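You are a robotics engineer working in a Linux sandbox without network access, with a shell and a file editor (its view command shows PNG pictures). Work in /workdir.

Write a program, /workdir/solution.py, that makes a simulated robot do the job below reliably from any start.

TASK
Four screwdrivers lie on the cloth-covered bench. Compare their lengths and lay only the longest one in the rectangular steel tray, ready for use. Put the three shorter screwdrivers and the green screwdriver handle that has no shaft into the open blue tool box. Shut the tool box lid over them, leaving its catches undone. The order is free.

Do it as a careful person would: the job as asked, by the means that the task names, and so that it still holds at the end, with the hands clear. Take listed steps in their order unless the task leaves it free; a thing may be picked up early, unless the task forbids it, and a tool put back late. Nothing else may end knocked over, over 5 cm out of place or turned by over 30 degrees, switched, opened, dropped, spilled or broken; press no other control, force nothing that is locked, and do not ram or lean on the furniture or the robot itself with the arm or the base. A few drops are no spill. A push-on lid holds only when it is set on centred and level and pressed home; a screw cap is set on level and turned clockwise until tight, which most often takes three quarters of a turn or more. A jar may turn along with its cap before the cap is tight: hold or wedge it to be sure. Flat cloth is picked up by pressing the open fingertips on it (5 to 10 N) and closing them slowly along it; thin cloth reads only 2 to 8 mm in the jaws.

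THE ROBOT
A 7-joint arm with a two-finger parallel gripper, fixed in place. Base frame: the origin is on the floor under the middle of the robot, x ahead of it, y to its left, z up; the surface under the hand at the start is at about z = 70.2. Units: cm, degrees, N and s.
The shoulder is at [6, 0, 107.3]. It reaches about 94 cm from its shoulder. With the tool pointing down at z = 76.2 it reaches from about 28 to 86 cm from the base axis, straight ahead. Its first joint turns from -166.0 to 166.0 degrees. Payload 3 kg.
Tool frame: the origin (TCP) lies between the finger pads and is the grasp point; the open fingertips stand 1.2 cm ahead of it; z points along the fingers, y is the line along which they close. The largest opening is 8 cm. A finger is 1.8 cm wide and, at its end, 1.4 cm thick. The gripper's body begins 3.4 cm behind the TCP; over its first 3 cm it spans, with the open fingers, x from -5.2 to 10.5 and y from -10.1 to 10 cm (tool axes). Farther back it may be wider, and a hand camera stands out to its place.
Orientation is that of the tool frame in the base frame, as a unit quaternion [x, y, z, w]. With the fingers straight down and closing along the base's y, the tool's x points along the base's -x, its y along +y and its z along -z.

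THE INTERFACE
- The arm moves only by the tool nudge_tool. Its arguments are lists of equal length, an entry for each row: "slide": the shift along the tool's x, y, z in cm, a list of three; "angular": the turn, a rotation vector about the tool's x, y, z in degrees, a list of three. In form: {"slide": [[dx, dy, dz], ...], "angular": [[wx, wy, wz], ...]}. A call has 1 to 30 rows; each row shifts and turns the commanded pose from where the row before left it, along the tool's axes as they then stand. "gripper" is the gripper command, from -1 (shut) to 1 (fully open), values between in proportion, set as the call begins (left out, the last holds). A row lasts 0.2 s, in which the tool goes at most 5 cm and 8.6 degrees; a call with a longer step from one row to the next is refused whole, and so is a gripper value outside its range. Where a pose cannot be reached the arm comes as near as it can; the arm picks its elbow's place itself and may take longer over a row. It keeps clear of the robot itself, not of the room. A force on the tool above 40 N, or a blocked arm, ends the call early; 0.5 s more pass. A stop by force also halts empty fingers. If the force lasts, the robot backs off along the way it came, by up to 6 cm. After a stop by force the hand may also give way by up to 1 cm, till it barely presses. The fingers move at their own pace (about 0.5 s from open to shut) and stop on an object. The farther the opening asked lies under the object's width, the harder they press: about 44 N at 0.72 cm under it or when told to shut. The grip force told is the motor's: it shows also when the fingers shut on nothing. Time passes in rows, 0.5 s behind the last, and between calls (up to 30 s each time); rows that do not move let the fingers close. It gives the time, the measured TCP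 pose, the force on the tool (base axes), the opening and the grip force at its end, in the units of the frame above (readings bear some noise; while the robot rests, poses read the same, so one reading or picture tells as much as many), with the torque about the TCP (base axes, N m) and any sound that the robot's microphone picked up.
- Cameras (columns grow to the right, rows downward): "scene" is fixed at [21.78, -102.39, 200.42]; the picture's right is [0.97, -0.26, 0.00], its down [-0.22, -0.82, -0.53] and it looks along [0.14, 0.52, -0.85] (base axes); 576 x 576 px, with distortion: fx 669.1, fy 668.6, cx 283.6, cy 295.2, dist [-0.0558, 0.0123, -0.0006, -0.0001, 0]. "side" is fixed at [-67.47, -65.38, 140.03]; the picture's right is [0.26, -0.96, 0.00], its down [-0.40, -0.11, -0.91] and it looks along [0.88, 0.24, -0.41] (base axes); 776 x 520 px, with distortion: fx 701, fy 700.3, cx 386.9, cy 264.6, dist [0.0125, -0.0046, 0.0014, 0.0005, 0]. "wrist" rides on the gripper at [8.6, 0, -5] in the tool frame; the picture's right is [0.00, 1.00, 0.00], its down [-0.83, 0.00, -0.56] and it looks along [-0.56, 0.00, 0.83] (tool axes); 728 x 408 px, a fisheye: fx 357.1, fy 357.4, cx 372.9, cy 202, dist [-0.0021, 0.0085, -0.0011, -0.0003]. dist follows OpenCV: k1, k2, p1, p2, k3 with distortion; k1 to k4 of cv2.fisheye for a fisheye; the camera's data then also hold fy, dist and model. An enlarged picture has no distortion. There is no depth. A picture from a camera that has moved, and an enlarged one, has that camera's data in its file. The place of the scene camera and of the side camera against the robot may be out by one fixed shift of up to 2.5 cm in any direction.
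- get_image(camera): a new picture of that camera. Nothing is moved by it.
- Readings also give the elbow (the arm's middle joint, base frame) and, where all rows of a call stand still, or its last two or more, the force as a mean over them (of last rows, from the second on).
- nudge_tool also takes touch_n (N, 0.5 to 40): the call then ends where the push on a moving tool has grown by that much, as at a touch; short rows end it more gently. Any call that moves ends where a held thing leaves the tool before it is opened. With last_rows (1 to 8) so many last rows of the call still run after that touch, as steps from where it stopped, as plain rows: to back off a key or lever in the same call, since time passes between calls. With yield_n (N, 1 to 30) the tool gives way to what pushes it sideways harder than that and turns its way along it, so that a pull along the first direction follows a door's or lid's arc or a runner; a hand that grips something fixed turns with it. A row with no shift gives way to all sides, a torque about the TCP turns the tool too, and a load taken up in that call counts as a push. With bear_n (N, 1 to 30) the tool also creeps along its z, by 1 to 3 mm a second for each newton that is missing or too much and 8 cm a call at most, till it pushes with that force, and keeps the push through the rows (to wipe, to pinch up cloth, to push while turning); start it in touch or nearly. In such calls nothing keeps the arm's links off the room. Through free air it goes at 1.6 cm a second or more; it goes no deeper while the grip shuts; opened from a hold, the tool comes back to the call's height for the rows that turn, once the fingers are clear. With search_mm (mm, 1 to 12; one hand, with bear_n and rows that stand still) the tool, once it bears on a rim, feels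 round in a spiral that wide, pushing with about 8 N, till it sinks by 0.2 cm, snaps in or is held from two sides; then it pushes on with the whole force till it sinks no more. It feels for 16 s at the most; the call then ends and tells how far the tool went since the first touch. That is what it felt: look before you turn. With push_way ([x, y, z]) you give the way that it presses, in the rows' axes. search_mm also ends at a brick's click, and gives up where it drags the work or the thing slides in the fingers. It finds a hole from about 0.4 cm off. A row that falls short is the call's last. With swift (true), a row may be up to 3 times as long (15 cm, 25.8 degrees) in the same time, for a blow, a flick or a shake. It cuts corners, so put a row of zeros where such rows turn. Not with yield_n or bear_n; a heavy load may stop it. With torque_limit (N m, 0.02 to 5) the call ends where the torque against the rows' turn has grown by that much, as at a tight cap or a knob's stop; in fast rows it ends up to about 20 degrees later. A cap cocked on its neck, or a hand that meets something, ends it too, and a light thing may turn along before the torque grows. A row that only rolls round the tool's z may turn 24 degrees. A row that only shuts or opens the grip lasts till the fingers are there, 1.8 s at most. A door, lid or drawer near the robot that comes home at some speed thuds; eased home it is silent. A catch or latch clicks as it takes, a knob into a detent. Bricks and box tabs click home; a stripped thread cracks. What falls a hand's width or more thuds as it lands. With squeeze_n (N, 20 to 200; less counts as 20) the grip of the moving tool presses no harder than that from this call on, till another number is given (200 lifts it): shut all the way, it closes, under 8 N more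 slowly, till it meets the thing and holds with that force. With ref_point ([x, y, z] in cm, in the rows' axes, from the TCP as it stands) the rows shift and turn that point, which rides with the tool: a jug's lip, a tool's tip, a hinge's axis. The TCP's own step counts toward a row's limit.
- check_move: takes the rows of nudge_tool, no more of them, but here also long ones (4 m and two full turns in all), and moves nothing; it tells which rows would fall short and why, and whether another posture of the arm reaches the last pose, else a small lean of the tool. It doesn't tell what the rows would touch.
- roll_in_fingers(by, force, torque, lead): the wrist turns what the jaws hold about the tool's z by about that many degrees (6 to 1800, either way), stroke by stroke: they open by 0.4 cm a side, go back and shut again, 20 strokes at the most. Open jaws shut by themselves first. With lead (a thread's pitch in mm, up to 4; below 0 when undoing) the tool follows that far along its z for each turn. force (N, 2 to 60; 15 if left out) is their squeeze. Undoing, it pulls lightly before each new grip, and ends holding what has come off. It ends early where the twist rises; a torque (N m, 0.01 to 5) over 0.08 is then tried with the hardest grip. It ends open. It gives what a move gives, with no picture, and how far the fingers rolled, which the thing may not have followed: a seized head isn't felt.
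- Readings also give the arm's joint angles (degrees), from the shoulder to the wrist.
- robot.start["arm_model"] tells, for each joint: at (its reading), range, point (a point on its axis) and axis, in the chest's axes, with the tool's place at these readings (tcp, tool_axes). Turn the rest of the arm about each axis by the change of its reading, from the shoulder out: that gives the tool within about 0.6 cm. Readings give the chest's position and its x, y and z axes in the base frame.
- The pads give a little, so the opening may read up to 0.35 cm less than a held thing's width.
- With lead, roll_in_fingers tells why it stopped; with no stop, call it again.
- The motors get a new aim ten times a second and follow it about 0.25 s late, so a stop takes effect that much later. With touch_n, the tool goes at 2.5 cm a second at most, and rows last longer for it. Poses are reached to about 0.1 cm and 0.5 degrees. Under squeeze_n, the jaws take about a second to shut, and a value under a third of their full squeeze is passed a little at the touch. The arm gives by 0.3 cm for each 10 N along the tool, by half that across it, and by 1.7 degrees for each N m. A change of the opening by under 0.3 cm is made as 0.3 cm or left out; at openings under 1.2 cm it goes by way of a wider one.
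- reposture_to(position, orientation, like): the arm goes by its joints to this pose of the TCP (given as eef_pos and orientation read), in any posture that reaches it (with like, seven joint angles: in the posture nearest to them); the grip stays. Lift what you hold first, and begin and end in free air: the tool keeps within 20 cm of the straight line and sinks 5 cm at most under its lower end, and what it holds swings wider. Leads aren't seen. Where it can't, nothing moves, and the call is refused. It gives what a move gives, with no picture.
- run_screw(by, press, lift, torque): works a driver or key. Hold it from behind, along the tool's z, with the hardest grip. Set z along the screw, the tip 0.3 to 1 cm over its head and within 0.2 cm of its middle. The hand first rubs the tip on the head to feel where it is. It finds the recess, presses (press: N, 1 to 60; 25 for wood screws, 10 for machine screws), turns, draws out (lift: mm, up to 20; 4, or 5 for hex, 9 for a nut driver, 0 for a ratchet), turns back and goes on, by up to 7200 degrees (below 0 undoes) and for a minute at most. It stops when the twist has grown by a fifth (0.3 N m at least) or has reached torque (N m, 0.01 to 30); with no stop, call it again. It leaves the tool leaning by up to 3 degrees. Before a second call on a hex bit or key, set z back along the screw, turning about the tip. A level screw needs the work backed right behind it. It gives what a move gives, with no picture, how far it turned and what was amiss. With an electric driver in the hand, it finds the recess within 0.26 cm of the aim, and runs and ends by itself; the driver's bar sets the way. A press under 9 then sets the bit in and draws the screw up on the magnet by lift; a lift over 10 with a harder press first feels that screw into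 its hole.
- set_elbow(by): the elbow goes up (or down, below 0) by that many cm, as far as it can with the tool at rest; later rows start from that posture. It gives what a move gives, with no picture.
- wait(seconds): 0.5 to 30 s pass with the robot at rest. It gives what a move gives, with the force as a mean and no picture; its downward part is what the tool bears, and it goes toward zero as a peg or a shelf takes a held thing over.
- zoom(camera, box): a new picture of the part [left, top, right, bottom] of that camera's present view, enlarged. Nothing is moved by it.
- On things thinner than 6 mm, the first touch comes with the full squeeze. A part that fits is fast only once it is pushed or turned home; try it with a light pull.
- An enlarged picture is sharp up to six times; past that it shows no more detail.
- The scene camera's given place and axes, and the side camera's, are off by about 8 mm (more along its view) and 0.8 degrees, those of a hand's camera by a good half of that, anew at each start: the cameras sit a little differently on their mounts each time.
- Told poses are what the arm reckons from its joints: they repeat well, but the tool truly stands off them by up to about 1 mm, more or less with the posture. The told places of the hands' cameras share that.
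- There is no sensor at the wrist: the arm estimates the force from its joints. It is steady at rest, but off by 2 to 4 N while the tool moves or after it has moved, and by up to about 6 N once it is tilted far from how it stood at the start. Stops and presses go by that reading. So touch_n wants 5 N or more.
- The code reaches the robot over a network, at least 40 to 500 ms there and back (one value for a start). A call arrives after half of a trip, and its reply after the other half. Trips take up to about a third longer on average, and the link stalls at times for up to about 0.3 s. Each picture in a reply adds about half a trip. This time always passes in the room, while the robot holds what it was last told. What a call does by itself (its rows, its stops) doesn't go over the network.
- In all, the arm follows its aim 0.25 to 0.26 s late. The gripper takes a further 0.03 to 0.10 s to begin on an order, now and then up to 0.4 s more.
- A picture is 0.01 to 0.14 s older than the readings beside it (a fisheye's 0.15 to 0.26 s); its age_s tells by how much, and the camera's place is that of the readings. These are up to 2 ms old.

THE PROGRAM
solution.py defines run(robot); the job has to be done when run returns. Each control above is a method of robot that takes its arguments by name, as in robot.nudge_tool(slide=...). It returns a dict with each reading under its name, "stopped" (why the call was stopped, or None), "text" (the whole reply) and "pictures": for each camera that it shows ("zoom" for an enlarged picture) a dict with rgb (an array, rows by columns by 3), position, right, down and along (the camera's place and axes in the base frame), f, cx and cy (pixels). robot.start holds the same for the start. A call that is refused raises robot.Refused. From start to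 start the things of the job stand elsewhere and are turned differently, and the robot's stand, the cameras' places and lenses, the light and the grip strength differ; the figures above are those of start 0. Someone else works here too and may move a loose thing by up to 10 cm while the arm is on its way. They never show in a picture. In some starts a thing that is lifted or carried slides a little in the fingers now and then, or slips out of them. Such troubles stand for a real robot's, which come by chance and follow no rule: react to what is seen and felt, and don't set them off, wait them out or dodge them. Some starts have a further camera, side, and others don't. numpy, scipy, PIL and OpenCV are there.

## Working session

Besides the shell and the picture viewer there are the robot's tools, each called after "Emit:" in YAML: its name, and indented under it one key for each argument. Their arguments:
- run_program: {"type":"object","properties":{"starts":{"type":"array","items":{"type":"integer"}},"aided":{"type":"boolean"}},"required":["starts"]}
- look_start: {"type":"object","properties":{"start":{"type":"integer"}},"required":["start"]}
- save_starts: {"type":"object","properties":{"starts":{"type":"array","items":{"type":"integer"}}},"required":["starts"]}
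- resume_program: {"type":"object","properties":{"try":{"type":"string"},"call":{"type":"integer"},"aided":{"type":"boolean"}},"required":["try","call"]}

Start 0 reads:
t: 0.0
eef_pos: [41.56, -13.83, 115.89]
orientation: [0.0, 1.0, 0.0, 0.001]
force: [0.0, 0.0, 0.0]
wrist_torque: [0.0, 0.0, 0.0]
gripper_width: 7.99
grip_force: 0.0
joint angles: [-18.2, -32.3, -2.5, 137.1, -1.4, 75.1, -20.0]
elbow: [-3.6, 2.8, 138.41]
chest position: [0.01, -0.0, 107.31]
chest axes: [[1.0, -0.0002, 0.0], [0.0002, 1.0, 0.0], [0.0, 0.0, 1.0]]
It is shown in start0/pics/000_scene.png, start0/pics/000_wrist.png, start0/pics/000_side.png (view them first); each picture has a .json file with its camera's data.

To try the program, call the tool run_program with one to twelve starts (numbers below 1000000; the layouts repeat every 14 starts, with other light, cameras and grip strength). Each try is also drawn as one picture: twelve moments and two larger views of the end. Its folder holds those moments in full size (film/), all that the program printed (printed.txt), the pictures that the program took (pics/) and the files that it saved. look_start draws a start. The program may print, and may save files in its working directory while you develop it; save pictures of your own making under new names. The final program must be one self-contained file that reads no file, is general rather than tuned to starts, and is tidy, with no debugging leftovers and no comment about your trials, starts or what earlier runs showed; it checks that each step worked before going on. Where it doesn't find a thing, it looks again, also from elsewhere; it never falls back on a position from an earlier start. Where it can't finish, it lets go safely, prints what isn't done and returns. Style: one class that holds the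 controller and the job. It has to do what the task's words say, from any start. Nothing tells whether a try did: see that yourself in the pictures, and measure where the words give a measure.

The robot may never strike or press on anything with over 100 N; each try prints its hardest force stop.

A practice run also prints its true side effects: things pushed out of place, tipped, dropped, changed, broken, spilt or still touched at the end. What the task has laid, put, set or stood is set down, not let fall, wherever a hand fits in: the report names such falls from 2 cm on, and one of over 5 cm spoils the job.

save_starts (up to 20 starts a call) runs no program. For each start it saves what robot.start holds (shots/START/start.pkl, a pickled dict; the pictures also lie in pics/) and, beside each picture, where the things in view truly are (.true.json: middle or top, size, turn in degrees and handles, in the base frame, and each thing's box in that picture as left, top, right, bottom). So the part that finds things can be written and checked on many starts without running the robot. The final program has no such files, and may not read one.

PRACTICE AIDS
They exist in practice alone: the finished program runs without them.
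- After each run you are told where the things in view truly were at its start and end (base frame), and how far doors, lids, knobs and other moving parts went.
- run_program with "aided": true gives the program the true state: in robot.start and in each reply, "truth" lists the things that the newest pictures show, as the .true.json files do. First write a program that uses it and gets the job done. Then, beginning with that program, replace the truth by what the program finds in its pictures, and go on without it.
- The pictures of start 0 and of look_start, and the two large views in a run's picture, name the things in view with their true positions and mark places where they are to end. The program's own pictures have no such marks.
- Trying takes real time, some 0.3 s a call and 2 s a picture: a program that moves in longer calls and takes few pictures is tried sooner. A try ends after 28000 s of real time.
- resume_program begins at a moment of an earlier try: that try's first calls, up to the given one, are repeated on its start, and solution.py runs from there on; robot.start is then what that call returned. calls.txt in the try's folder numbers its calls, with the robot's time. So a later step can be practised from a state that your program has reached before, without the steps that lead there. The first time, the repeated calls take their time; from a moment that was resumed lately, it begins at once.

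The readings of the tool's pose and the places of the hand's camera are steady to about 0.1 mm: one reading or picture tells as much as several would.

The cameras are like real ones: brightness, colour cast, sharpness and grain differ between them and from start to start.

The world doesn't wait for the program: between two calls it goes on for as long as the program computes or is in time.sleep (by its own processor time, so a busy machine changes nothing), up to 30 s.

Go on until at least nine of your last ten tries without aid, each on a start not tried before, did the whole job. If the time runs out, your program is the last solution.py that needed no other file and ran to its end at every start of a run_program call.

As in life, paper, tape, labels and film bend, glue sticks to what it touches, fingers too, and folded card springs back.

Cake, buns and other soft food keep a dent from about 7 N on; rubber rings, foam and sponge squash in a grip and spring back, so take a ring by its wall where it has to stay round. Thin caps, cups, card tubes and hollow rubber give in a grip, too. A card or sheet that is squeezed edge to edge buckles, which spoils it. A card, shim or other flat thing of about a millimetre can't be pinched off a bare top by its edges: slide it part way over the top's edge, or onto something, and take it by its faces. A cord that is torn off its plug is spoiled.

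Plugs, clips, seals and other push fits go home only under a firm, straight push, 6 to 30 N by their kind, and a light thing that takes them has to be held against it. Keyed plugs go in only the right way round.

```bash
cd /workdir; ls -laR . | head -50; cat start0/pics/*.json; nproc; free -g; python3 -c "import cv2, scipy, numpy, sys; print(cv2.__version__, scipy.__version__, numpy.__version__, sys.version)"; pip list 2>/dev/null
```

```text
.:
total 16
drwxr-xr-x  4 agent agent 4096 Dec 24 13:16 .
drwxr-xr-x 22 root  root  4096 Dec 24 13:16 ..
drwxr-xr-x  2 agent agent 4096 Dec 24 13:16 pics
drwxr-xr-x  3 agent agent 4096 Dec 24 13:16 start0

./pics:
total 8
drwxr-xr-x 2 agent agent 4096 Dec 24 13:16 .
drwxr-xr-x 4 agent agent 4096 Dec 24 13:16 ..

./start0:
total 12
drwxr-xr-x 3 agent agent 4096 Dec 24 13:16 .
drwxr-xr-x 4 agent agent 4096 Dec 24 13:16 ..
drwxr-xr-x 2 agent agent 4096 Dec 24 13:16 pics

./start0/pics:
total 1492
drwxr-xr-x 2 agent agent   4096 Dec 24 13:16 .
drwxr-xr-x 3 agent agent   4096 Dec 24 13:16 ..
-rw-r--r-- 1 agent agent    278 Jan  1  1970 000_scene.json
-rw-r--r-- 1 agent agent 492236 Jan  1  1970 000_scene.png
-rw-r--r-- 1 agent agent    275 Jan  1  1970 000_side.json
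-rw-r--r-- 1 agent agent 579902 Jan  1  1970 000_side.png
-rw-r--r-- 1 agent agent    274 Jan  1  1970 000_wrist.json
-rw-r--r-- 1 agent agent 429660 Jan  1  1970 000_wrist.png
{"position": [21.78, -102.39, 200.42], "right": [0.9657, -0.2595, 0.0], "down": [-0.2195, -0.8167, -0.5337], "along": [0.1385, 0.5154, -0.8457], "f": 669.1, "cx": 283.6, "cy": 295.2, "fy": 668.6, "dist": [-0.0558, 0.0123, -0.0006, -0.0001, 0], "model": "radial", "age_s": 0.064}{"position": [-67.47, -65.38, 140.03], "right": [0.2642, -0.9645, 0.0], "down": [-0.3977, -0.1089, -0.911], "along": [0.8787, 0.2407, -0.4123], "f": 701.0, "cx": 386.9, "cy": 264.6, "fy": 700.3, "dist": [0.0125, -0.0046, 0.0014, 0.0005, 0], "model": "radial", "age_s": 0.089}{"position": [32.93, -13.78, 121.01], "right": [-0.0007, 1.0, -0.0015], "down": [0.8269, 0.0015, 0.5623], "along": [0.5623, -0.0009, -0.8269], "f": 357.1, "cx": 372.9, "cy": 202.0, "fy": 357.4, "dist": [-0.0021, 0.0085, -0.0011, -0.0003], "model": "fisheye", "age_s": 0.184}2
               total        used        free      shared  buff/cache   available
Mem:               3           0           3           0           0           3
Swap:              0           0           0
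4.12.0 1.16.1 2.3.5 3.13.15 (main, Aug  5 2026, 12:25:43) [GCC 15.3.0]
```

View /workdir/start0/pics/000_scene.png

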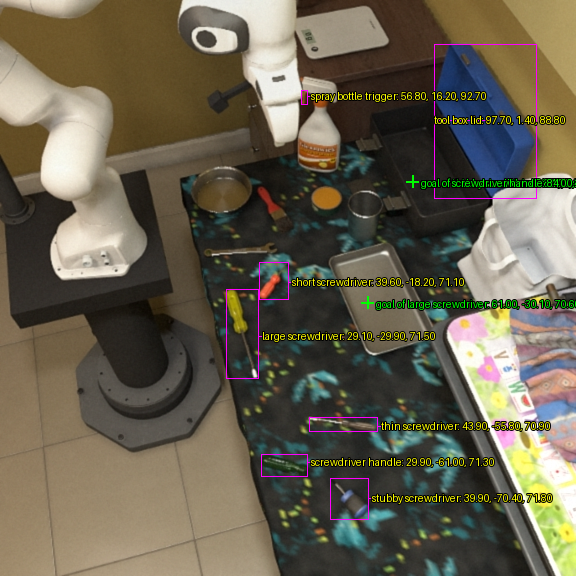

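View /workdir/start0/pics/000_wrist.png

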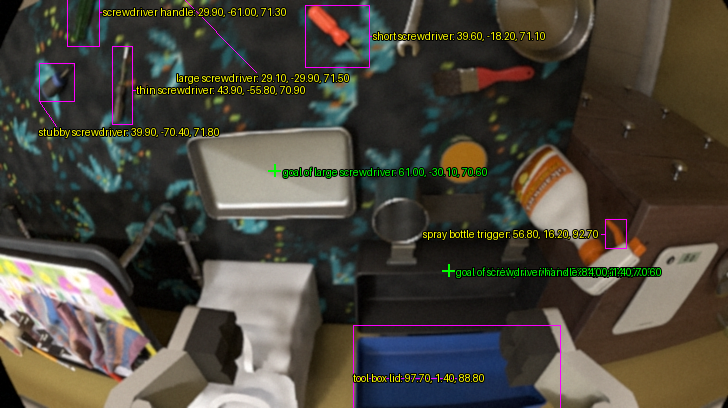

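View /workdir/start0/pics/000_side.png

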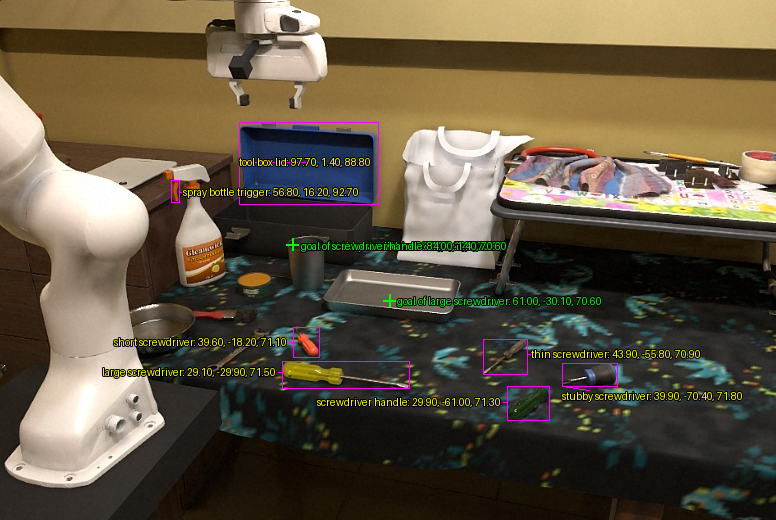

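Emit:
save_starts:
  starts: [0,1,2,3,4,5,6,7,8,9,10,11,12,13,14,15,16,17,18,19]

```text
shots/0: start.pkl, pics/000_scene.true.json, pics/000_wrist.true.json, pics/000_side.true.json
shots/1: start.pkl, pics/000_scene.true.json, pics/000_wrist.true.json, pics/000_side.true.json
shots/2: start.pkl, pics/000_scene.true.json, pics/000_wrist.true.json, pics/000_side.true.json
shots/3: start.pkl, pics/000_scene.true.json, pics/000_wrist.true.json, pics/000_side.true.json
shots/4: start.pkl, pics/000_scene.true.json, pics/000_wrist.true.json, pics/000_side.true.json
shots/5: start.pkl, pics/000_scene.true.json, pics/000_wrist.true.json, pics/000_side.true.json
shots/6: start.pkl, pics/000_scene.true.json, pics/000_wrist.true.json, pics/000_side.true.json
shots/7: start.pkl, pics/000_scene.true.json, pics/000_wrist.true.json, pics/000_side.true.json
shots/8: start.pkl, pics/000_scene.true.json, pics/000_wrist.true.json, pics/000_side.true.json
shots/9: start.pkl, pics/000_scene.true.json, pics/000_wrist.true.json, pics/000_side.true.json
shots/10: start.pkl, pics/000_scene.true.json, pics/000_wrist.true.json, pics/000_side.true.json
shots/11: start.pkl, pics/000_scene.true.json, pics/000_wrist.true.json, pics/000_side.true.json
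shots/12: start.pkl, pics/000_scene.true.json, pics/000_wrist.true.json, pics/000_side.true.json
shots/13: start.pkl, pics/000_scene.true.json, pics/000_wrist.true.json, pics/000_side.true.json
shots/14: start.pkl, pics/000_scene.true.json, pics/000_wrist.true.json, pics/000_side.true.json
shots/15: start.pkl, pics/000_scene.true.json, pics/000_wrist.true.json, pics/000_side.true.json
shots/16: start.pkl, pics/000_scene.true.json, pics/000_wrist.true.json, pics/000_side.true.json
shots/17: start.pkl, pics/000_scene.true.json, pics/000_wrist.true.json, pics/000_side.true.json
shots/18: start.pkl, pics/000_scene.true.json, pics/000_wrist.true.json, pics/000_side.true.json
shots/19: start.pkl, pics/000_scene.true.json, pics/000_wrist.true.json, pics/000_side.true.json
```

```bash
cd /workdir; ls shots/0 shots/0/pics; cat shots/0/pics/000_scene.true.json; echo; python3 -c "
import pickle
s=pickle.load(open('shots/0/start.pkl','rb'))
for k,v in s.items():
    if k=='pictures':
        for c,p in v.items(): print(c,{a:(b if a!='rgb' else b.shape) for a,b in p.items()})
    else: print(k,':',v)
"
```

```text
shots/0:
pics
start.pkl

shots/0/pics:
000_scene.json
000_scene.png
000_scene.true.json
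000_side.json
000_side.png
000_side.true.json
000_wrist.json
000_wrist.png
000_wrist.true.json
{"time_s": 0.0, "things": [{"name": "large screwdriver", "centre": [29.1, -29.9, 71.5], "size": [22.7, 2.9, 2.5], "yaw": -89.0, "tilt": 0, "foot_top_z": [70.2, 72.7], "box": [226, 289, 258, 378]}, {"name": "tool tray", "top": [61.0, -30.1, 70.6], "size": [25.2, 14.2], "yaw": -88.0}, {"name": "thin screwdriver", "centre": [43.9, -55.8, 70.9], "size": [14.0, 1.6, 1.4], "yaw": 155.0, "tilt": 0, "foot_top_z": [70.2, 71.5], "box": [309, 417, 377, 431]}, {"name": "toolbox", "top": [84.0, 1.4, 70.6], "size": [34.6, 16.4], "yaw": -90.0}, {"name": "short screwdriver", "centre": [39.6, -18.2, 71.1], "size": [11.4, 2.1, 1.8], "yaw": 43.0, "tilt": 0, "foot_top_z": [70.2, 72.0], "box": [259, 262, 288, 299]}, {"name": "stubby screwdriver", "centre": [39.9, -70.4, 71.8], "size": [9.5, 3.6, 3.3], "yaw": 115.0, "tilt": 0, "foot_top_z": [70.2, 73.5], "handles": [[41.0, -72.8, 71.8]], "box": [330, 478, 368, 519]}, {"name": "screwdriver handle", "centre": [29.9, -61.0, 71.3], "size": [9.2, 2.5, 2.1], "yaw": -30.0, "tilt": 0, "foot_top_z": [70.2, 72.3], "box": [261, 454, 307, 476]}, {"name": "tool box lid", "centre": [97.7, 1.4, 88.8], "handles": [[94.5, 1.4, 98.3]], "moves": "turns", "axis": [0.0, 1.0, 0.0], "pivot": [93.1, 1.4, 79.6], "now": 92.6, "shut_open": [0.0, 105.0], "box": [434, 44, 536, 198]}, {"name": "spray bottle trigger", "centre": [56.8, 16.2, 92.7], "handles": [[56.2, 16.6, 92.2]], "moves": "turns", "axis": [-0.5, -0.87, 0.0], "pivot": [57.2, 16.0, 95.0], "now": -0.0, "shut_open": [0.0, 20.0], "box": [301, 90, 307, 104]}]}
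stopped : None
text : t: 0.0
eef_pos: [41.56, -13.83, 115.89]
orientation: [0.0, 1.0, 0.0, 0.001]
force: [0.0, 0.0, 0.0]
wrist_torque: [0.0, 0.0, 0.0]
gripper_width: 7.99
grip_force: 0.0
joint angles: [-18.2, -32.3, -2.5, 137.1, -1.4, 75.1, -20.0]
elbow: [-3.6, 2.8, 138.41]
chest position: [0.01, -0.0, 107.31]
chest axes: [[1.0, -0.0002, 0.0], [0.0002, 1.0, 0.0], [0.0, 0.0, 1.0]]
t : 0.0
eef_pos : [41.56, -13.83, 115.89]
orientation : [0.0, 1.0, 0.0, 0.001]
force : [0.0, 0.0, 0.0]
wrist_torque : [0.0, 0.0, 0.0]
gripper_width : 7.99
grip_force : 0.0
joint angles : [-18.2, -32.3, -2.5, 137.1, -1.4, 75.1, -20.0]
elbow : [-3.6, 2.8, 138.41]
chest position : [0.01, -0.0, 107.31]
chest axes : [[1.0, -0.0002, 0.0], [0.0002, 1.0, 0.0], [0.0, 0.0, 1.0]]
scene {'position': array([  21.78, -102.39,  200.42]), 'right': array([ 0.9657, -0.2595,  0.    ]), 'down': array([-0.2195, -0.8167, -0.5337]), 'along': array([ 0.1385,  0.5154, -0.8457]), 'f': 669.1, 'cx': 283.6, 'cy': 295.2, 'fy': 668.6, 'dist': array([-0.0558,  0.0123, -0.0006, -0.0001,  0.    ]), 'model': 'radial', 'age_s': 0.064, 'rgb': (576, 576, 3)}
wrist {'position': array([ 32.93, -13.78, 121.01]), 'right': array([-7.0e-04,  1.0e+00, -1.5e-03]), 'down': array([0.8269, 0.0015, 0.5623]), 'along': array([ 0.5623, -0.0009, -0.8269]), 'f': 357.1, 'cx': 372.9, 'cy': 202.0, 'fy': 357.4, 'dist': array([-0.0021,  0.0085, -0.0011, -0.0003]), 'model': 'fisheye', 'age_s': 0.184, 'rgb': (408, 728, 3)}
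side {'position': array([-67.47, -65.38, 140.03]), 'right': array([ 0.2642, -0.9645,  0.    ]), 'down': array([-0.3977, -0.1089, -0.911 ]), 'along': array([ 0.8787,  0.2407, -0.4123]), 'f': 701.0, 'cx': 386.9, 'cy': 264.6, 'fy': 700.3, 'dist': array([ 0.0125, -0.0046,  0.0014,  0.0005,  0.    ]), 'model': 'radial', 'age_s': 0.089, 'rgb': (520, 776, 3)}
arm_model : {'at': [-18.18, -32.35, -2.5, 137.12, -1.4, 75.14, -19.98], 'range': [[-164.0, 164.0], [-99.0, 99.0], [-164.0, 164.0], [6.0, 174.0], [-164.0, 164.0], [-33.0, 179.0], [-209.0, 119.0]], 'point': [[6.0, 0.0, 0.0], [6.0, 0.0, 0.0], [-10.06, 5.28, 26.7], [-3.56, 2.76, 31.11], [33.25, -10.8, 29.28], [33.25, -10.8, 29.28], [41.54, -13.81, 18.59]], 'axis': [[0.0, 0.0, 1.0], [0.3121, 0.9501, 0.0], [-0.5083, 0.167, 0.8448], [0.3467, 0.9377, 0.0233], [0.9089, -0.3297, -0.2553], [0.341, 0.9401, -0.0003], [0.0011, -0.0007, -1.0]], 'slides': [False, False, False, False, False, False, False], 'tcp': [41.55, -13.82, 8.59], 'tool_axes': [[-1.0, -0.0008, -0.0011], [-0.0008, 1.0, -0.0007], [0.0011, -0.0007, -1.0]]}
```

```bash
cd /workdir; mkdir -p dev; cat > dev/montage.py <<'E'
import pickle, numpy as np, cv2
for cam in ['scene']:
    ims=[]
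    for i in range(16):
        s=pickle.load(open(f'shots/{i}/start.pkl','rb'))
        im=s['pictures'][cam]['rgb'][:,:,::-1].copy()
        print(i,im.shape,s['eef_pos'],s['orientation'],s['chest position'] if 'chest position' in s else '',s['pictures'][cam]['position'],list(s['pictures']))
        im=cv2.resize(im,(576,576))
        cv2.putText(im,str(i),(5,25),0,1,(0,255,255),2)
        ims.append(im)
    for k in range(0,16,6):
        g=ims[k:k+6]
        while len(g)<6: g.append(np.zeros_like(g[0]))
        cv2.imwrite(f'dev/m_{cam}_{k}.png',np.vstack([np.hstack(g[:3]),np.hstack(g[3:])]))
E
python3 dev/montage.py
```

```text
0 (576, 576, 3) [41.56, -13.83, 115.89] [0.0, 1.0, 0.0, 0.001] [0.01, -0.0, 107.31] [  21.78 -102.39  200.42] ['scene', 'wrist', 'side']
1 (576, 576, 3) [42.77, -5.86, 115.8] [0.0, 1.0, 0.0, 0.0] [-0.0, -0.0, 107.33] [-45.03 -60.31 177.98] ['scene', 'wrist', 'side']
2 (576, 576, 3) [33.96, -23.47, 114.75] [0.002, 1.0, 0.001, -0.001] [0.01, -0.0, 107.3] [   5.02 -100.85  141.62] ['scene', 'wrist', 'side']
3 (576, 576, 3) [28.28, -35.95, 121.3] [0.004, 1.0, 0.0, -0.003] [0.01, 0.01, 107.31] [-25.13 -65.46 143.16] ['scene', 'wrist', 'side']
4 (576, 576, 3) [37.2, -6.61, 119.53] [0.0, 1.0, 0.0, -0.001] [0.0, -0.0, 107.3] [-10.07 -89.44 202.57] ['scene', 'wrist', 'side']
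5 (576, 576, 3) [42.01, 11.92, 114.23] [0.0, 1.0, 0.0, 0.0] [0.0, -0.01, 107.27] [ -4.48 -67.   147.64] ['scene', 'wrist', 'side']
6 (576, 576, 3) [45.55, 9.49, 120.08] [0.0, 1.0, 0.0, 0.0] [-0.0, 0.01, 107.29] [  2.9  -87.27 151.7 ] ['scene', 'wrist', 'side']
7 (576, 576, 3) [35.42, 25.49, 114.3] [0.0, 1.0, 0.0, 0.0] [-0.01, -0.0, 107.3] [  22.43 -113.92  175.36] ['scene', 'wrist', 'side']
8 (576, 576, 3) [34.31, -15.81, 115.47] [0.001, 1.0, 0.001, -0.001] [0.03, -0.01, 107.3] [ 38.96  55.02 146.65] ['scene', 'wrist', 'side']
9 (576, 576, 3) [48.75, -0.9, 119.42] [0.0, 1.0, 0.0, 0.0] [0.0, -0.01, 107.29] [  8.65 -86.28 154.41] ['scene', 'wrist', 'side']
10 (576, 576, 3) [37.03, -5.16, 120.85] [0.0, 1.0, 0.001, 0.0] [-0.0, -0.01, 107.29] [ 64.44  44.28 150.41] ['scene', 'wrist', 'side']
11 (576, 576, 3) [36.4, -24.45, 115.1] [0.0, 1.0, 0.0, 0.0] [0.0, 0.01, 107.3] [ 11.35 -97.97 145.43] ['scene', 'wrist', 'side']
12 (576, 576, 3) [23.63, -32.33, 116.52] [0.001, 1.0, 0.0, 0.001] [0.01, 0.02, 107.3] [ 52.57  44.59 157.69] ['scene', 'wrist', 'side']
13 (576, 576, 3) [27.08, -35.1, 117.01] [0.0, 1.0, 0.0, 0.0] [-0.0, -0.01, 107.3] [   3.88 -130.97  156.4 ] ['scene', 'wrist', 'side']
14 (576, 576, 3) [36.75, 8.86, 112.35] [-0.001, 1.0, 0.0, 0.0] [0.0, 0.01, 107.3] [-21.56 -60.69 147.42] ['scene', 'wrist', 'side']
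15 (576, 576, 3) [41.88, 12.87, 122.25] [0.0, 1.0, 0.0, 0.0] [0.01, -0.0, 107.32] [ -8.75 -88.1  149.76] ['scene', 'wrist', 'side']
```

View /workdir/dev/m_scene_0.png

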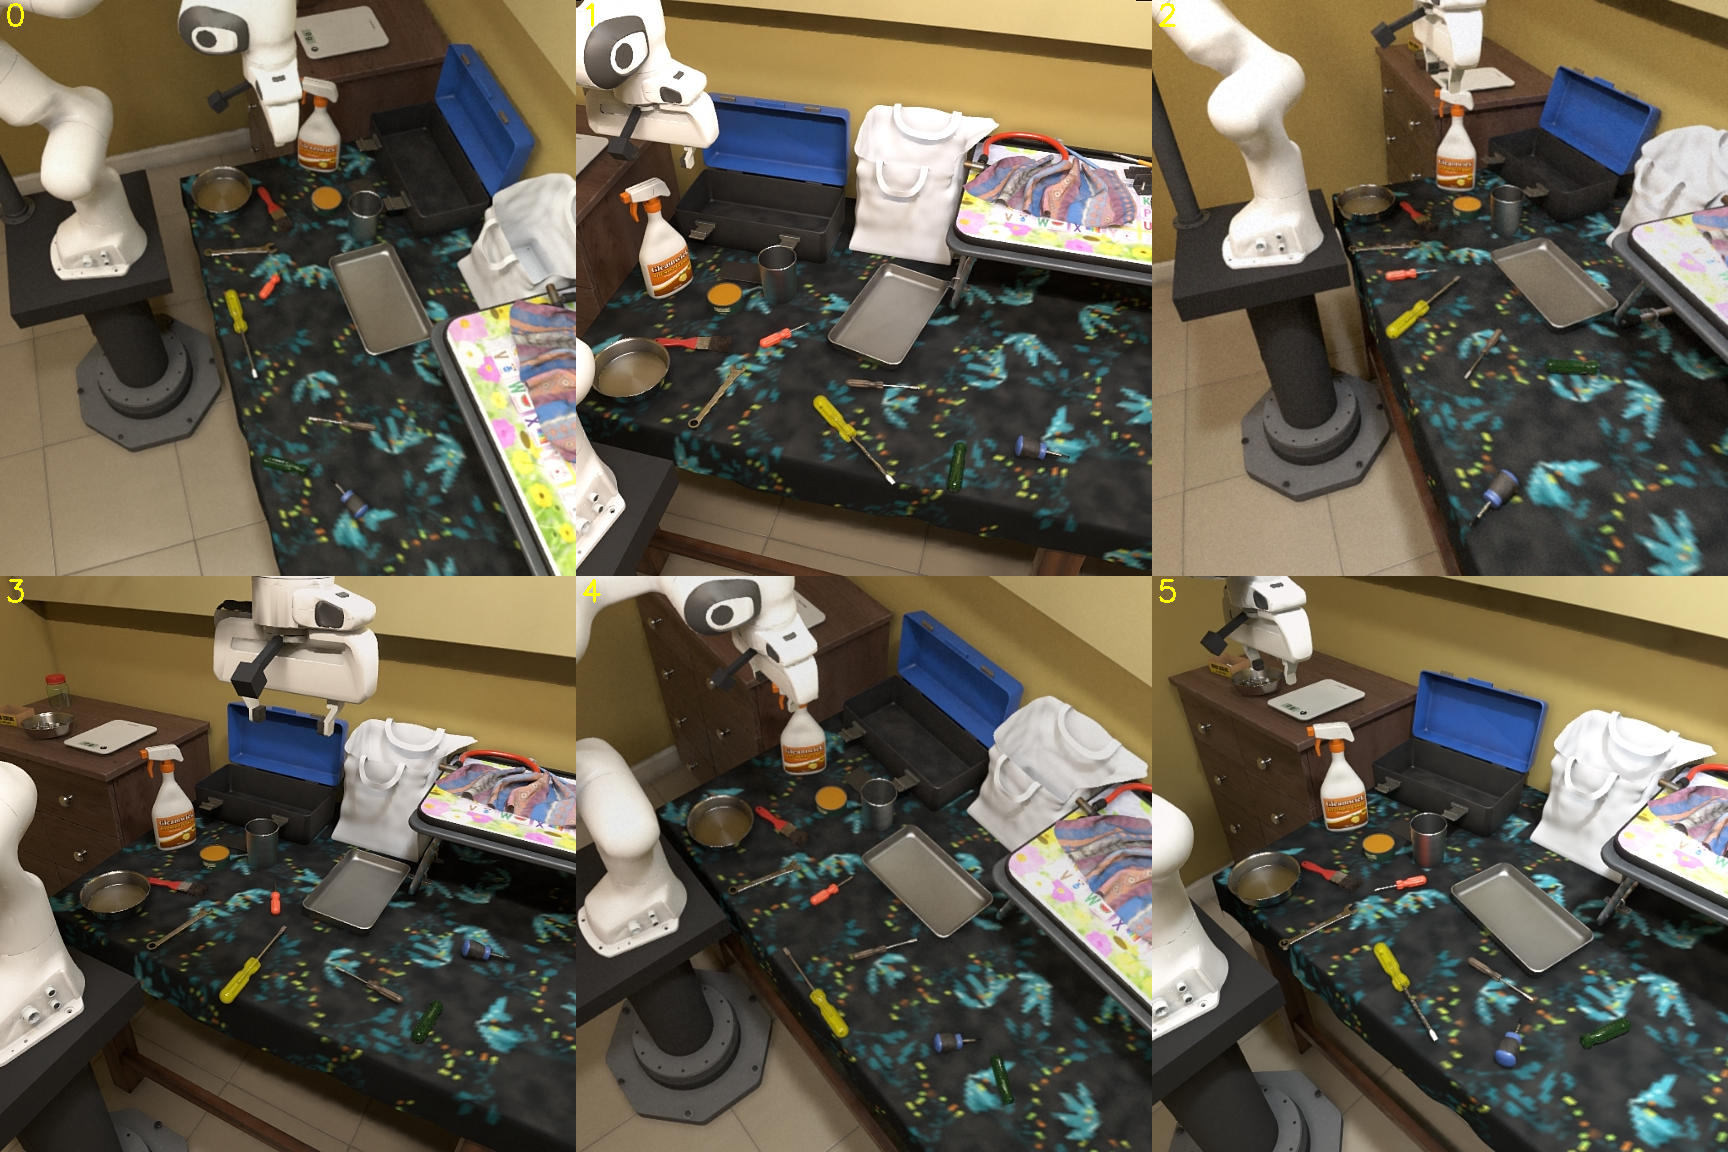

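View /workdir/dev/m_scene_6.png

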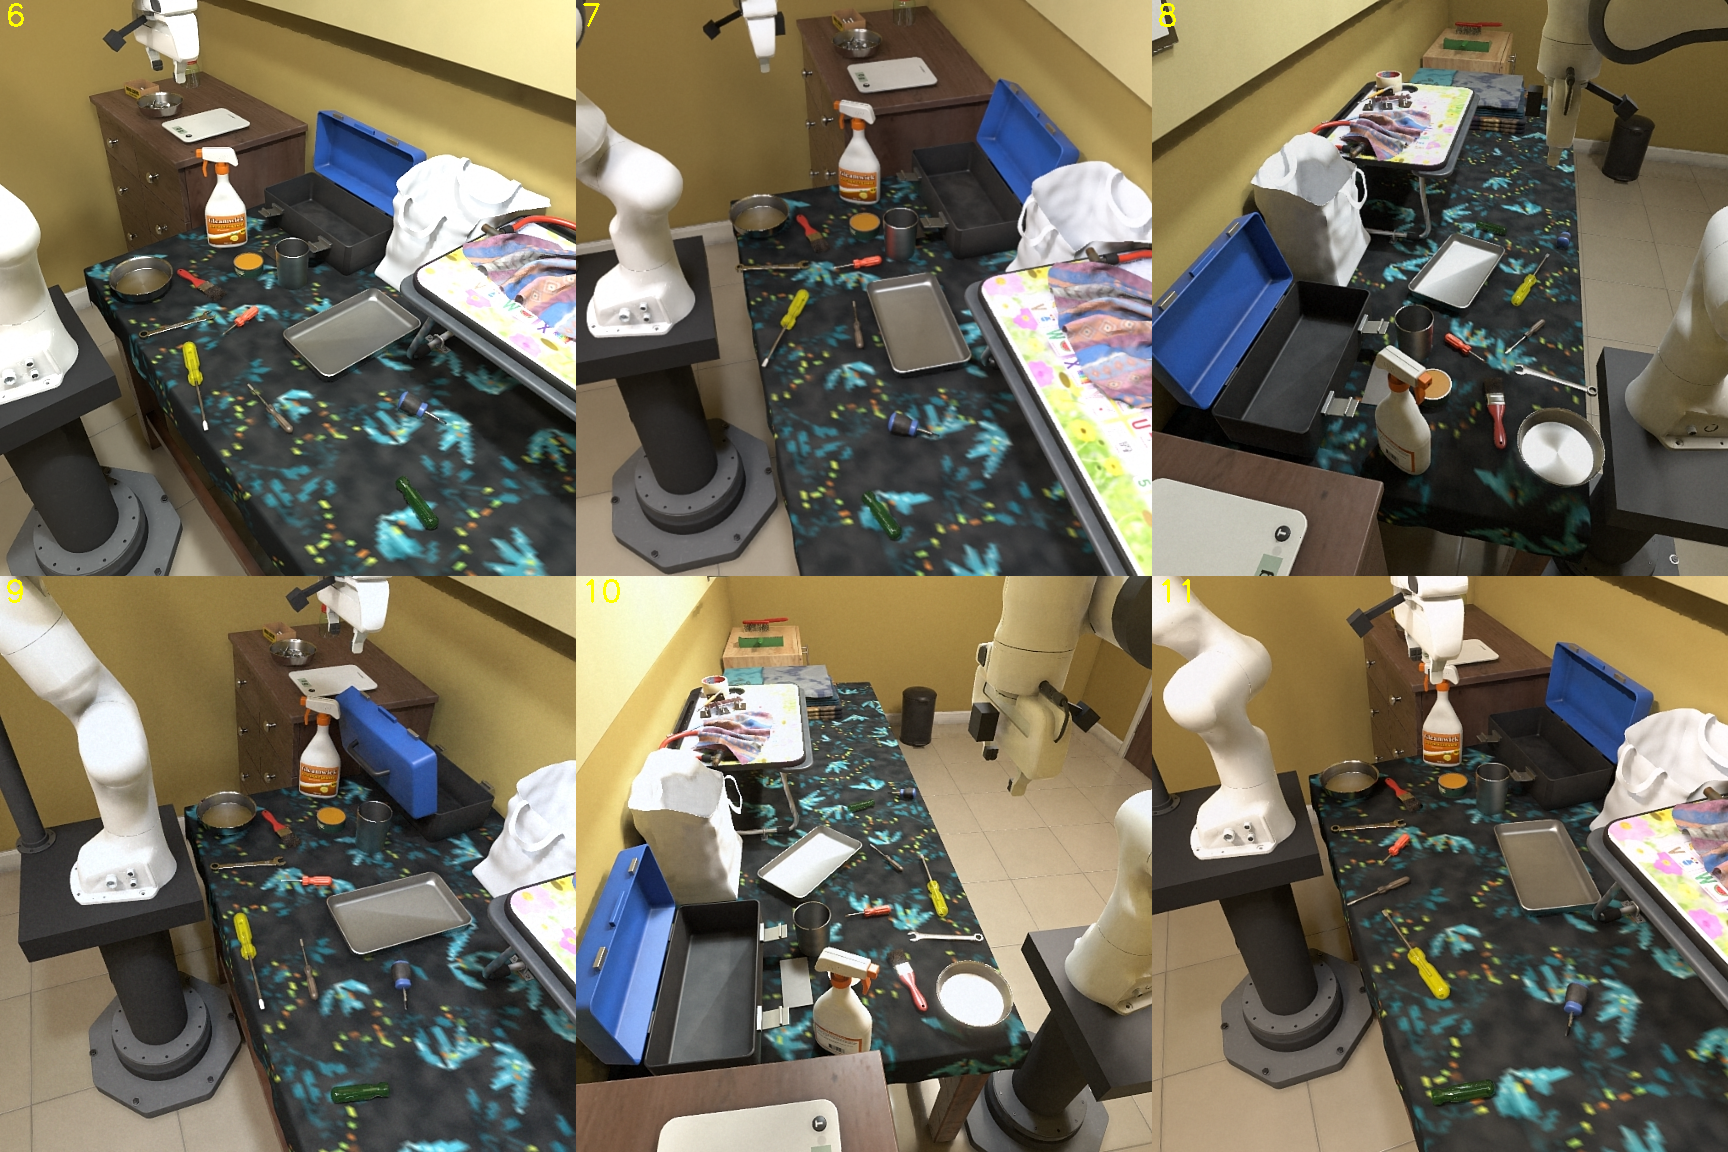

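```bash
cd /workdir; cat > dev/truths.py <<'E'
import json,sys
for i in range(20):
    T={}
    for c in ['scene','wrist','side']:
        try:
            for t in json.load(open(f'shots/{i}/pics/000_{c}.true.json'))['things']: T.setdefault(t['name'],t)
        except Exception as e: pass
    print('---',i)
    for n in sorted(T):
        t=T[n]
        if 'trigger' in n: continue
        print('  ',n,t.get('centre',t.get('top')),t.get('size',''),t.get('yaw',''),t.get('pivot',''),t.get('now',''),t.get('handles','') if 'lid' in n else '')
E
python3 dev/truths.py
```

```text
--- 0
   large screwdriver [29.1, -29.9, 71.5] [22.7, 2.9, 2.5] -89.0   
   screwdriver handle [29.9, -61.0, 71.3] [9.2, 2.5, 2.1] -30.0   
   short screwdriver [39.6, -18.2, 71.1] [11.4, 2.1, 1.8] 43.0   
   stubby screwdriver [39.9, -70.4, 71.8] [9.5, 3.6, 3.3] 115.0   
   thin screwdriver [43.9, -55.8, 70.9] [14.0, 1.6, 1.4] 155.0   
   tool box lid [97.7, 1.4, 88.8]   [93.1, 1.4, 79.6] 92.6 [[94.5, 1.4, 98.3]]
   tool tray [61.0, -30.1, 70.6] [25.2, 14.2] -88.0   
   toolbox [84.0, 1.4, 70.6] [34.6, 16.4] -90.0   
--- 1
   large screwdriver [30.2, -40.2, 71.5] [22.7, 2.9, 2.5] -129.0   
   screwdriver handle [29.0, -58.7, 71.3] [9.2, 2.5, 2.1] 1.0   
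   short screwdriver [51.9, -20.3, 71.1] [11.4, 2.1, 1.8] -42.0   
   spray bottle [60.0, 9.0, 83.7] [11.1, 5.8, 27.0] -30.0   
   stubby screwdriver [35.8, -72.5, 71.8] [9.5, 3.6, 3.3] -87.0   
   thin screwdriver [43.9, -42.2, 70.9] [14.0, 1.6, 1.4] -81.0   
   tool box lid [97.7, -4.0, 88.8]   [93.1, -4.0, 79.6] 92.6 [[94.5, -4.0, 98.3]]
   tool tray [62.2, -39.6, 70.6] [25.2, 14.2] 167.0   
--- 2
   large screwdriver [29.0, -28.3, 71.5] [22.7, 2.9, 2.5] 32.0   
   screwdriver handle [48.3, -52.7, 71.3] [9.2, 2.5, 2.1] -24.0   
   short screwdriver [29.3, -17.4, 71.1] [11.4, 2.1, 1.8] -8.0   
   stubby screwdriver [24.6, -71.1, 71.8] [9.5, 3.6, 3.3] -151.0   
   thin screwdriver [34.9, -44.1, 70.9] [14.0, 1.6, 1.4] -141.0   
   tool box lid [92.0, 10.7, 87.6]   [85.6, 9.8, 79.6] 104.8 [[90.9, 10.6, 97.5]]
   tool tray [56.1, -30.6, 70.6] [25.2, 14.2] -84.0   
   toolbox [76.6, 8.6, 70.6] [34.6, 16.4] -82.0   
--- 3
   large screwdriver [32.8, -27.0, 71.5] [22.7, 2.9, 2.5] 0.0   
   screwdriver handle [34.7, -59.8, 71.3] [9.2, 2.5, 2.1] -8.0   
   short screwdriver [52.2, -20.2, 71.1] [11.4, 2.1, 1.8] 30.0   
   stubby screwdriver [56.5, -65.5, 71.8] [9.5, 3.6, 3.3] -75.0   
   thin screwdriver [38.3, -47.8, 70.9] [14.0, 1.6, 1.4] 82.0   
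   tool box lid [97.7, 1.1, 88.8]   [93.1, 1.1, 79.6] 92.6 [[94.5, 1.1, 98.3]]
   tool tray [63.4, -35.7, 70.6] [25.2, 14.2] 178.0   
--- 4
   large screwdriver [21.4, -36.2, 71.5] [22.7, 2.9, 2.5] 86.0   
   screwdriver handle [38.6, -71.7, 71.3] [9.2, 2.5, 2.1] -118.0   
   short screwdriver [38.8, -19.1, 71.1] [11.4, 2.1, 1.8] 0.0   
   stubby screwdriver [37.0, -61.5, 71.8] [9.5, 3.6, 3.3] -30.0   
   thin screwdriver [38.7, -37.1, 70.9] [14.0, 1.6, 1.4] -20.0   
   tool box lid [92.7, 1.5, 88.8]   [88.1, 1.5, 79.6] 92.6 [[89.5, 1.5, 98.3]]
   tool tray [56.0, -30.0, 70.6] [25.2, 14.2] -88.0   
   toolbox [79.0, 1.5, 70.6] [34.6, 16.4] -90.0   
--- 5
   grease brush [41.9, 5.0, 70.8] [15.4, 3.6, 1.2] -78.0   
   kitchen scale tare button [65.1, 40.0, 89.9]    -0.0 
   large screwdriver [31.1, -28.4, 71.5] [22.7, 2.9, 2.5] -109.0   
   screwdriver handle [46.9, -59.1, 71.3] [9.2, 2.5, 2.1] 154.0   
   short screwdriver [49.8, -9.0, 71.1] [11.4, 2.1, 1.8] 149.0   
   spray bottle [56.9, 17.0, 83.7] [11.1, 5.8, 27.0] -30.0   
   steel parts dish [30.4, 12.0, 72.3] [15.0, 14.6, 4.2] -90.0   
   stubby screwdriver [35.6, -48.3, 71.8] [9.5, 3.6, 3.3] 17.0   
   thin screwdriver [44.2, -39.3, 70.9] [14.0, 1.6, 1.4] -88.0   
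   tool box lid [97.2, 7.6, 87.6]   [90.8, 6.9, 79.6] 105.0 [[96.2, 7.5, 97.5]]
   tool tray [58.7, -33.3, 70.6] [25.2, 14.2] 76.0   
   toolbox [81.8, 5.8, 70.6] [34.6, 16.4] -83.0   
--- 6
   large screwdriver [28.8, -21.7, 71.5] [22.7, 2.9, 2.5] -110.0   
   screwdriver handle [45.2, -64.4, 71.3] [9.2, 2.5, 2.1] 81.0   
   short screwdriver [45.5, -11.3, 71.1] [11.4, 2.1, 1.8] -165.0   
   spray bottle [60.0, 18.2, 83.7] [11.1, 5.8, 27.0] -30.0   
   stubby screwdriver [59.5, -52.3, 71.8] [9.5, 3.6, 3.3] -68.0   
   thin screwdriver [37.2, -34.4, 70.9] [14.0, 1.6, 1.4] 91.0   
   tool box lid [97.7, 5.3, 88.8]   [93.1, 5.3, 79.6] 92.6 [[94.5, 5.3, 98.3]]
   tool tray [62.8, -28.9, 70.6] [25.2, 14.2] 179.0   
   toolbox [84.0, 5.3, 70.6] [34.6, 16.4] -90.0   
--- 7
   grease brush [42.1, 20.0, 70.8] [15.4, 3.6, 1.2] -78.0   
   large screwdriver [30.7, -10.9, 71.5] [22.7, 2.9, 2.5] -122.0   
   screwdriver handle [38.9, -57.5, 71.3] [9.2, 2.5, 2.1] 110.0   
   short screwdriver [50.2, 5.4, 71.1] [11.4, 2.1, 1.8] -180.0   
   spray bottle [57.1, 32.0, 83.7] [11.1, 5.8, 27.0] -30.0   
   steel parts dish [30.6, 27.0, 72.3] [15.0, 14.6, 4.2] -90.0   
   stubby screwdriver [49.1, -42.3, 71.8] [9.5, 3.6, 3.3] -30.0   
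   thin screwdriver [45.5, -13.3, 70.9] [14.0, 1.6, 1.4] 82.0   
   tool box lid [96.6, 19.0, 87.6]   [90.2, 19.0, 79.6] 105.0 [[95.6, 19.0, 97.5]]
   tool tray [57.2, -16.9, 70.6] [25.2, 14.2] -92.0   
   toolbox [81.1, 19.0, 70.6] [34.6, 16.4] -90.0   
--- 8
   large screwdriver [31.8, -35.9, 71.5] [22.7, 2.9, 2.5] -109.0   
   screwdriver handle [44.5, -56.2, 71.3] [9.2, 2.5, 2.1] -14.0   
   short screwdriver [44.9, -8.9, 71.1] [11.4, 2.1, 1.8] 150.0   
   stubby screwdriver [23.4, -56.1, 71.8] [9.5, 3.6, 3.3] -102.0   
   thin screwdriver [32.4, -15.6, 70.9] [14.0, 1.6, 1.4] 56.0   
   tool box lid [91.2, 4.0, 87.6]   [84.8, 4.0, 79.6] 105.0 [[90.2, 4.0, 97.5]]
   tool tray [50.6, -34.1, 70.6] [25.2, 14.2] -106.0   
   toolbox [75.7, 4.0, 70.6] [34.6, 16.4] -90.0   
--- 9
   bulb switch rocker [86.8, 0.0, 134.3]   [86.9, 0.0, 134.3] 7.0 
   large screwdriver [21.8, -28.1, 71.5] [22.7, 2.9, 2.5] -95.0   
   screwdriver handle [30.7, -58.4, 71.3] [9.2, 2.5, 2.1] -13.0   
   short screwdriver [39.7, -11.7, 71.1] [11.4, 2.1, 1.8] 161.0   
   stubby screwdriver [46.7, -43.1, 71.8] [9.5, 3.6, 3.3] -109.0   
   thin screwdriver [31.6, -33.4, 70.9] [14.0, 1.6, 1.4] 80.0   
   tool box lid [64.6, 8.3, 87.6]   [71.0, 8.8, 79.6] 105.0 [[65.6, 8.4, 97.5]]
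   tool tray [54.0, -27.2, 70.6] [25.2, 14.2] 0.0   
--- 10
   large screwdriver [32.7, -34.2, 71.5] [22.7, 2.9, 2.5] -90.0   
   screwdriver handle [45.9, -72.0, 71.3] [9.2, 2.5, 2.1] -162.0   
   short screwdriver [50.6, -26.4, 71.1] [11.4, 2.1, 1.8] 5.0   
   stubby screwdriver [31.5, -77.2, 71.8] [9.5, 3.6, 3.3] -20.0   
   thin screwdriver [42.5, -46.3, 70.9] [14.0, 1.6, 1.4] -61.0   
   tool box lid [97.7, -7.8, 88.8]   [93.1, -7.8, 79.6] 92.6 [[94.5, -7.8, 98.3]]
   tool tray [62.9, -46.0, 70.6] [25.2, 14.2] -133.0   
   toolbox [84.0, -7.8, 70.6] [34.6, 16.4] -90.0   
--- 11
   large screwdriver [27.4, -41.9, 71.5] [22.7, 2.9, 2.5] 102.0   
   screwdriver handle [26.6, -68.7, 71.3] [9.2, 2.5, 2.1] 170.0   
   short screwdriver [32.1, -13.9, 71.1] [11.4, 2.1, 1.8] -138.0   
   stubby screwdriver [48.2, -62.2, 71.8] [9.5, 3.6, 3.3] -130.0   
   thin screwdriver [25.8, -24.9, 70.9] [14.0, 1.6, 1.4] -168.0   
   tool box lid [92.7, 6.0, 88.8]   [88.1, 6.0, 79.6] 92.6 [[89.5, 6.0, 98.3]]
   tool tray [60.1, -29.5, 70.6] [25.2, 14.2] -102.0   
   toolbox [79.0, 6.0, 70.6] [34.6, 16.4] -90.0   
--- 12
   large screwdriver [37.2, -30.5, 71.5] [22.7, 2.9, 2.5] 84.0   
   screwdriver handle [45.2, -47.4, 71.3] [9.2, 2.5, 2.1] -63.0   
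   short screwdriver [43.3, -22.0, 71.1] [11.4, 2.1, 1.8] 87.0   
   stubby screwdriver [37.6, -77.5, 71.8] [9.5, 3.6, 3.3] 151.0   
   thin screwdriver [31.1, -49.3, 70.9] [14.0, 1.6, 1.4] 140.0   
   tool box lid [97.7, -0.1, 88.8]   [93.1, -0.1, 79.6] 92.6 [[94.5, -0.1, 98.3]]
   tool tray [59.4, -30.0, 70.6] [25.2, 14.2] -89.0   
   toolbox [84.0, -0.1, 70.6] [34.6, 16.4] -90.0   
--- 13
   large screwdriver [26.7, -26.2, 71.5] [22.7, 2.9, 2.5] -93.0   
   screwdriver handle [28.2, -50.5, 71.3] [9.2, 2.5, 2.1] -129.0   
   short screwdriver [44.8, -3.1, 71.1] [11.4, 2.1, 1.8] 155.0   
   stubby screwdriver [37.5, -64.3, 71.8] [9.5, 3.6, 3.3] -68.0   
   thin screwdriver [37.7, -29.4, 70.9] [14.0, 1.6, 1.4] -72.0   
   tool box lid [91.2, 9.0, 87.6]   [84.8, 9.0, 79.6] 105.0 [[90.2, 9.0, 97.5]]
   tool tray [57.2, -25.3, 70.6] [25.2, 14.2] 84.0   
   toolbox [75.7, 9.0, 70.6] [34.6, 16.4] -90.0   
--- 14
   grease brush [45.0, 2.4, 70.8] [15.4, 3.6, 1.2] -78.0   
   kitchen scale tare button [65.1, 35.0, 89.9]    -0.0 
   large screwdriver [29.1, -29.8, 71.5] [22.7, 2.9, 2.5] -89.0   
   screwdriver handle [29.9, -61.0, 71.3] [9.2, 2.5, 2.1] -30.0   
   short screwdriver [39.6, -18.2, 71.1] [11.4, 2.1, 1.8] 43.0   
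   spanner [34.0, -7.6, 70.6] [17.4, 3.0, 0.9] -10.0   
   spray bottle [60.0, 14.4, 83.7] [11.1, 5.8, 27.0] -30.0   
   steel parts dish [33.5, 9.4, 72.3] [15.0, 14.6, 4.2] -90.0   
   stubby screwdriver [39.9, -70.4, 71.8] [9.5, 3.6, 3.3] 115.0   
   thin screwdriver [43.9, -55.8, 70.9] [14.0, 1.6, 1.4] 155.0   
   tool box lid [97.7, 1.4, 88.8]   [93.1, 1.4, 79.6] 92.6 [[94.5, 1.4, 98.3]]
   tool tray [61.0, -30.1, 70.6] [25.2, 14.2] -88.0   
--- 15
   large screwdriver [30.2, -40.2, 71.5] [22.7, 2.9, 2.5] -129.0   
   screwdriver handle [29.0, -58.7, 71.3] [9.2, 2.5, 2.1] 1.0   
   short screwdriver [51.9, -20.3, 71.1] [11.4, 2.1, 1.8] -42.0   
   stubby screwdriver [35.8, -72.5, 71.8] [9.5, 3.6, 3.3] -87.0   
   thin screwdriver [43.9, -42.2, 70.9] [14.0, 1.6, 1.4] -81.0   
   tool box lid [97.7, -4.0, 88.8]   [93.1, -4.0, 79.6] 92.6 [[94.5, -4.0, 98.3]]
   tool tray [62.2, -39.6, 70.6] [25.2, 14.2] 167.0   
   toolbox [84.0, -4.0, 70.6] [34.6, 16.4] -90.0   
--- 16
   large screwdriver [29.0, -28.3, 71.5] [22.7, 2.9, 2.5] 32.0   
   screwdriver handle [48.3, -52.7, 71.3] [9.2, 2.5, 2.1] -24.0   
   short screwdriver [29.3, -17.4, 71.1] [11.4, 2.1, 1.8] -8.0   
   stubby screwdriver [24.6, -71.1, 71.8] [9.5, 3.6, 3.3] -151.0   
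   thin screwdriver [35.0, -44.1, 70.9] [14.0, 1.6, 1.4] -141.0   
   tool box lid [91.9, 10.8, 87.6]   [85.6, 9.9, 79.6] 104.8 [[90.9, 10.6, 97.5]]
   tool tray [56.1, -30.6, 70.6] [25.2, 14.2] -84.0   
   toolbox [76.6, 8.6, 70.6] [34.6, 16.4] -82.0   
--- 17
   kitchen scale tare button [65.1, 40.0, 89.9]    -0.0 
   large screwdriver [32.8, -27.0, 71.5] [22.7, 2.9, 2.5] 0.0   
   screwdriver handle [34.7, -59.8, 71.3] [9.2, 2.5, 2.1] -8.0   
   short screwdriver [52.2, -20.2, 71.1] [11.4, 2.1, 1.8] 30.0   
   spray bottle [60.0, 14.0, 83.7] [11.1, 5.8, 27.0] -30.0   
   stubby screwdriver [56.5, -65.5, 71.8] [9.5, 3.6, 3.3] -75.0   
   thin screwdriver [38.3, -47.8, 70.9] [14.0, 1.6, 1.4] 82.0   
   tool box lid [97.7, 1.1, 88.8]   [93.1, 1.1, 79.6] 92.6 [[94.5, 1.1, 98.3]]
   tool tray [63.4, -35.7, 70.6] [25.2, 14.2] 178.0   
   toolbox [84.0, 1.1, 70.6] [34.6, 16.4] -90.0   
--- 18
   large screwdriver [21.4, -36.2, 71.5] [22.7, 2.9, 2.5] 86.0   
   screwdriver handle [38.6, -71.7, 71.3] [9.2, 2.5, 2.1] -118.0   
   short screwdriver [38.8, -19.1, 71.1] [11.4, 2.1, 1.8] 0.0   
   stubby screwdriver [37.0, -61.5, 71.8] [9.5, 3.6, 3.3] -30.0   
   thin screwdriver [38.7, -37.1, 70.9] [14.0, 1.6, 1.4] -20.0   
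   tool box lid [92.7, 1.5, 88.8]   [88.1, 1.5, 79.6] 92.6 [[89.5, 1.5, 98.3]]
   tool tray [56.0, -30.0, 70.6] [25.2, 14.2] -88.0   
   toolbox [79.0, 1.5, 70.6] [34.6, 16.4] -90.0   
--- 19
   grease brush [41.9, 5.0, 70.8] [15.4, 3.6, 1.2] -78.0   
   large screwdriver [31.0, -28.4, 71.5] [22.7, 2.9, 2.5] -109.0   
   screwdriver handle [46.9, -59.1, 71.3] [9.2, 2.5, 2.1] 154.0   
   short screwdriver [49.8, -9.0, 71.1] [11.4, 2.1, 1.8] 149.0   
   spanner [30.9, -5.0, 70.5] [17.4, 3.0, 0.9] -10.0   
   spray bottle [56.9, 17.0, 83.7] [11.1, 5.8, 27.0] -30.0   
   steel tumbler [60.9, -7.0, 75.2] [8.0, 7.8, 10.0] -90.0   
   stubby screwdriver [35.6, -48.3, 71.8] [9.5, 3.6, 3.3] 17.0   
   thin screwdriver [44.2, -39.3, 70.9] [14.0, 1.6, 1.4] -88.0   
   tool box lid [97.2, 7.6, 87.6]   [90.8, 6.9, 79.6] 105.0 [[96.2, 7.5, 97.5]]
   tool tray [58.7, -33.3, 70.6] [25.2, 14.2] 76.0   
   toolbox [81.8, 5.8, 70.6] [34.6, 16.4] -83.0   
```

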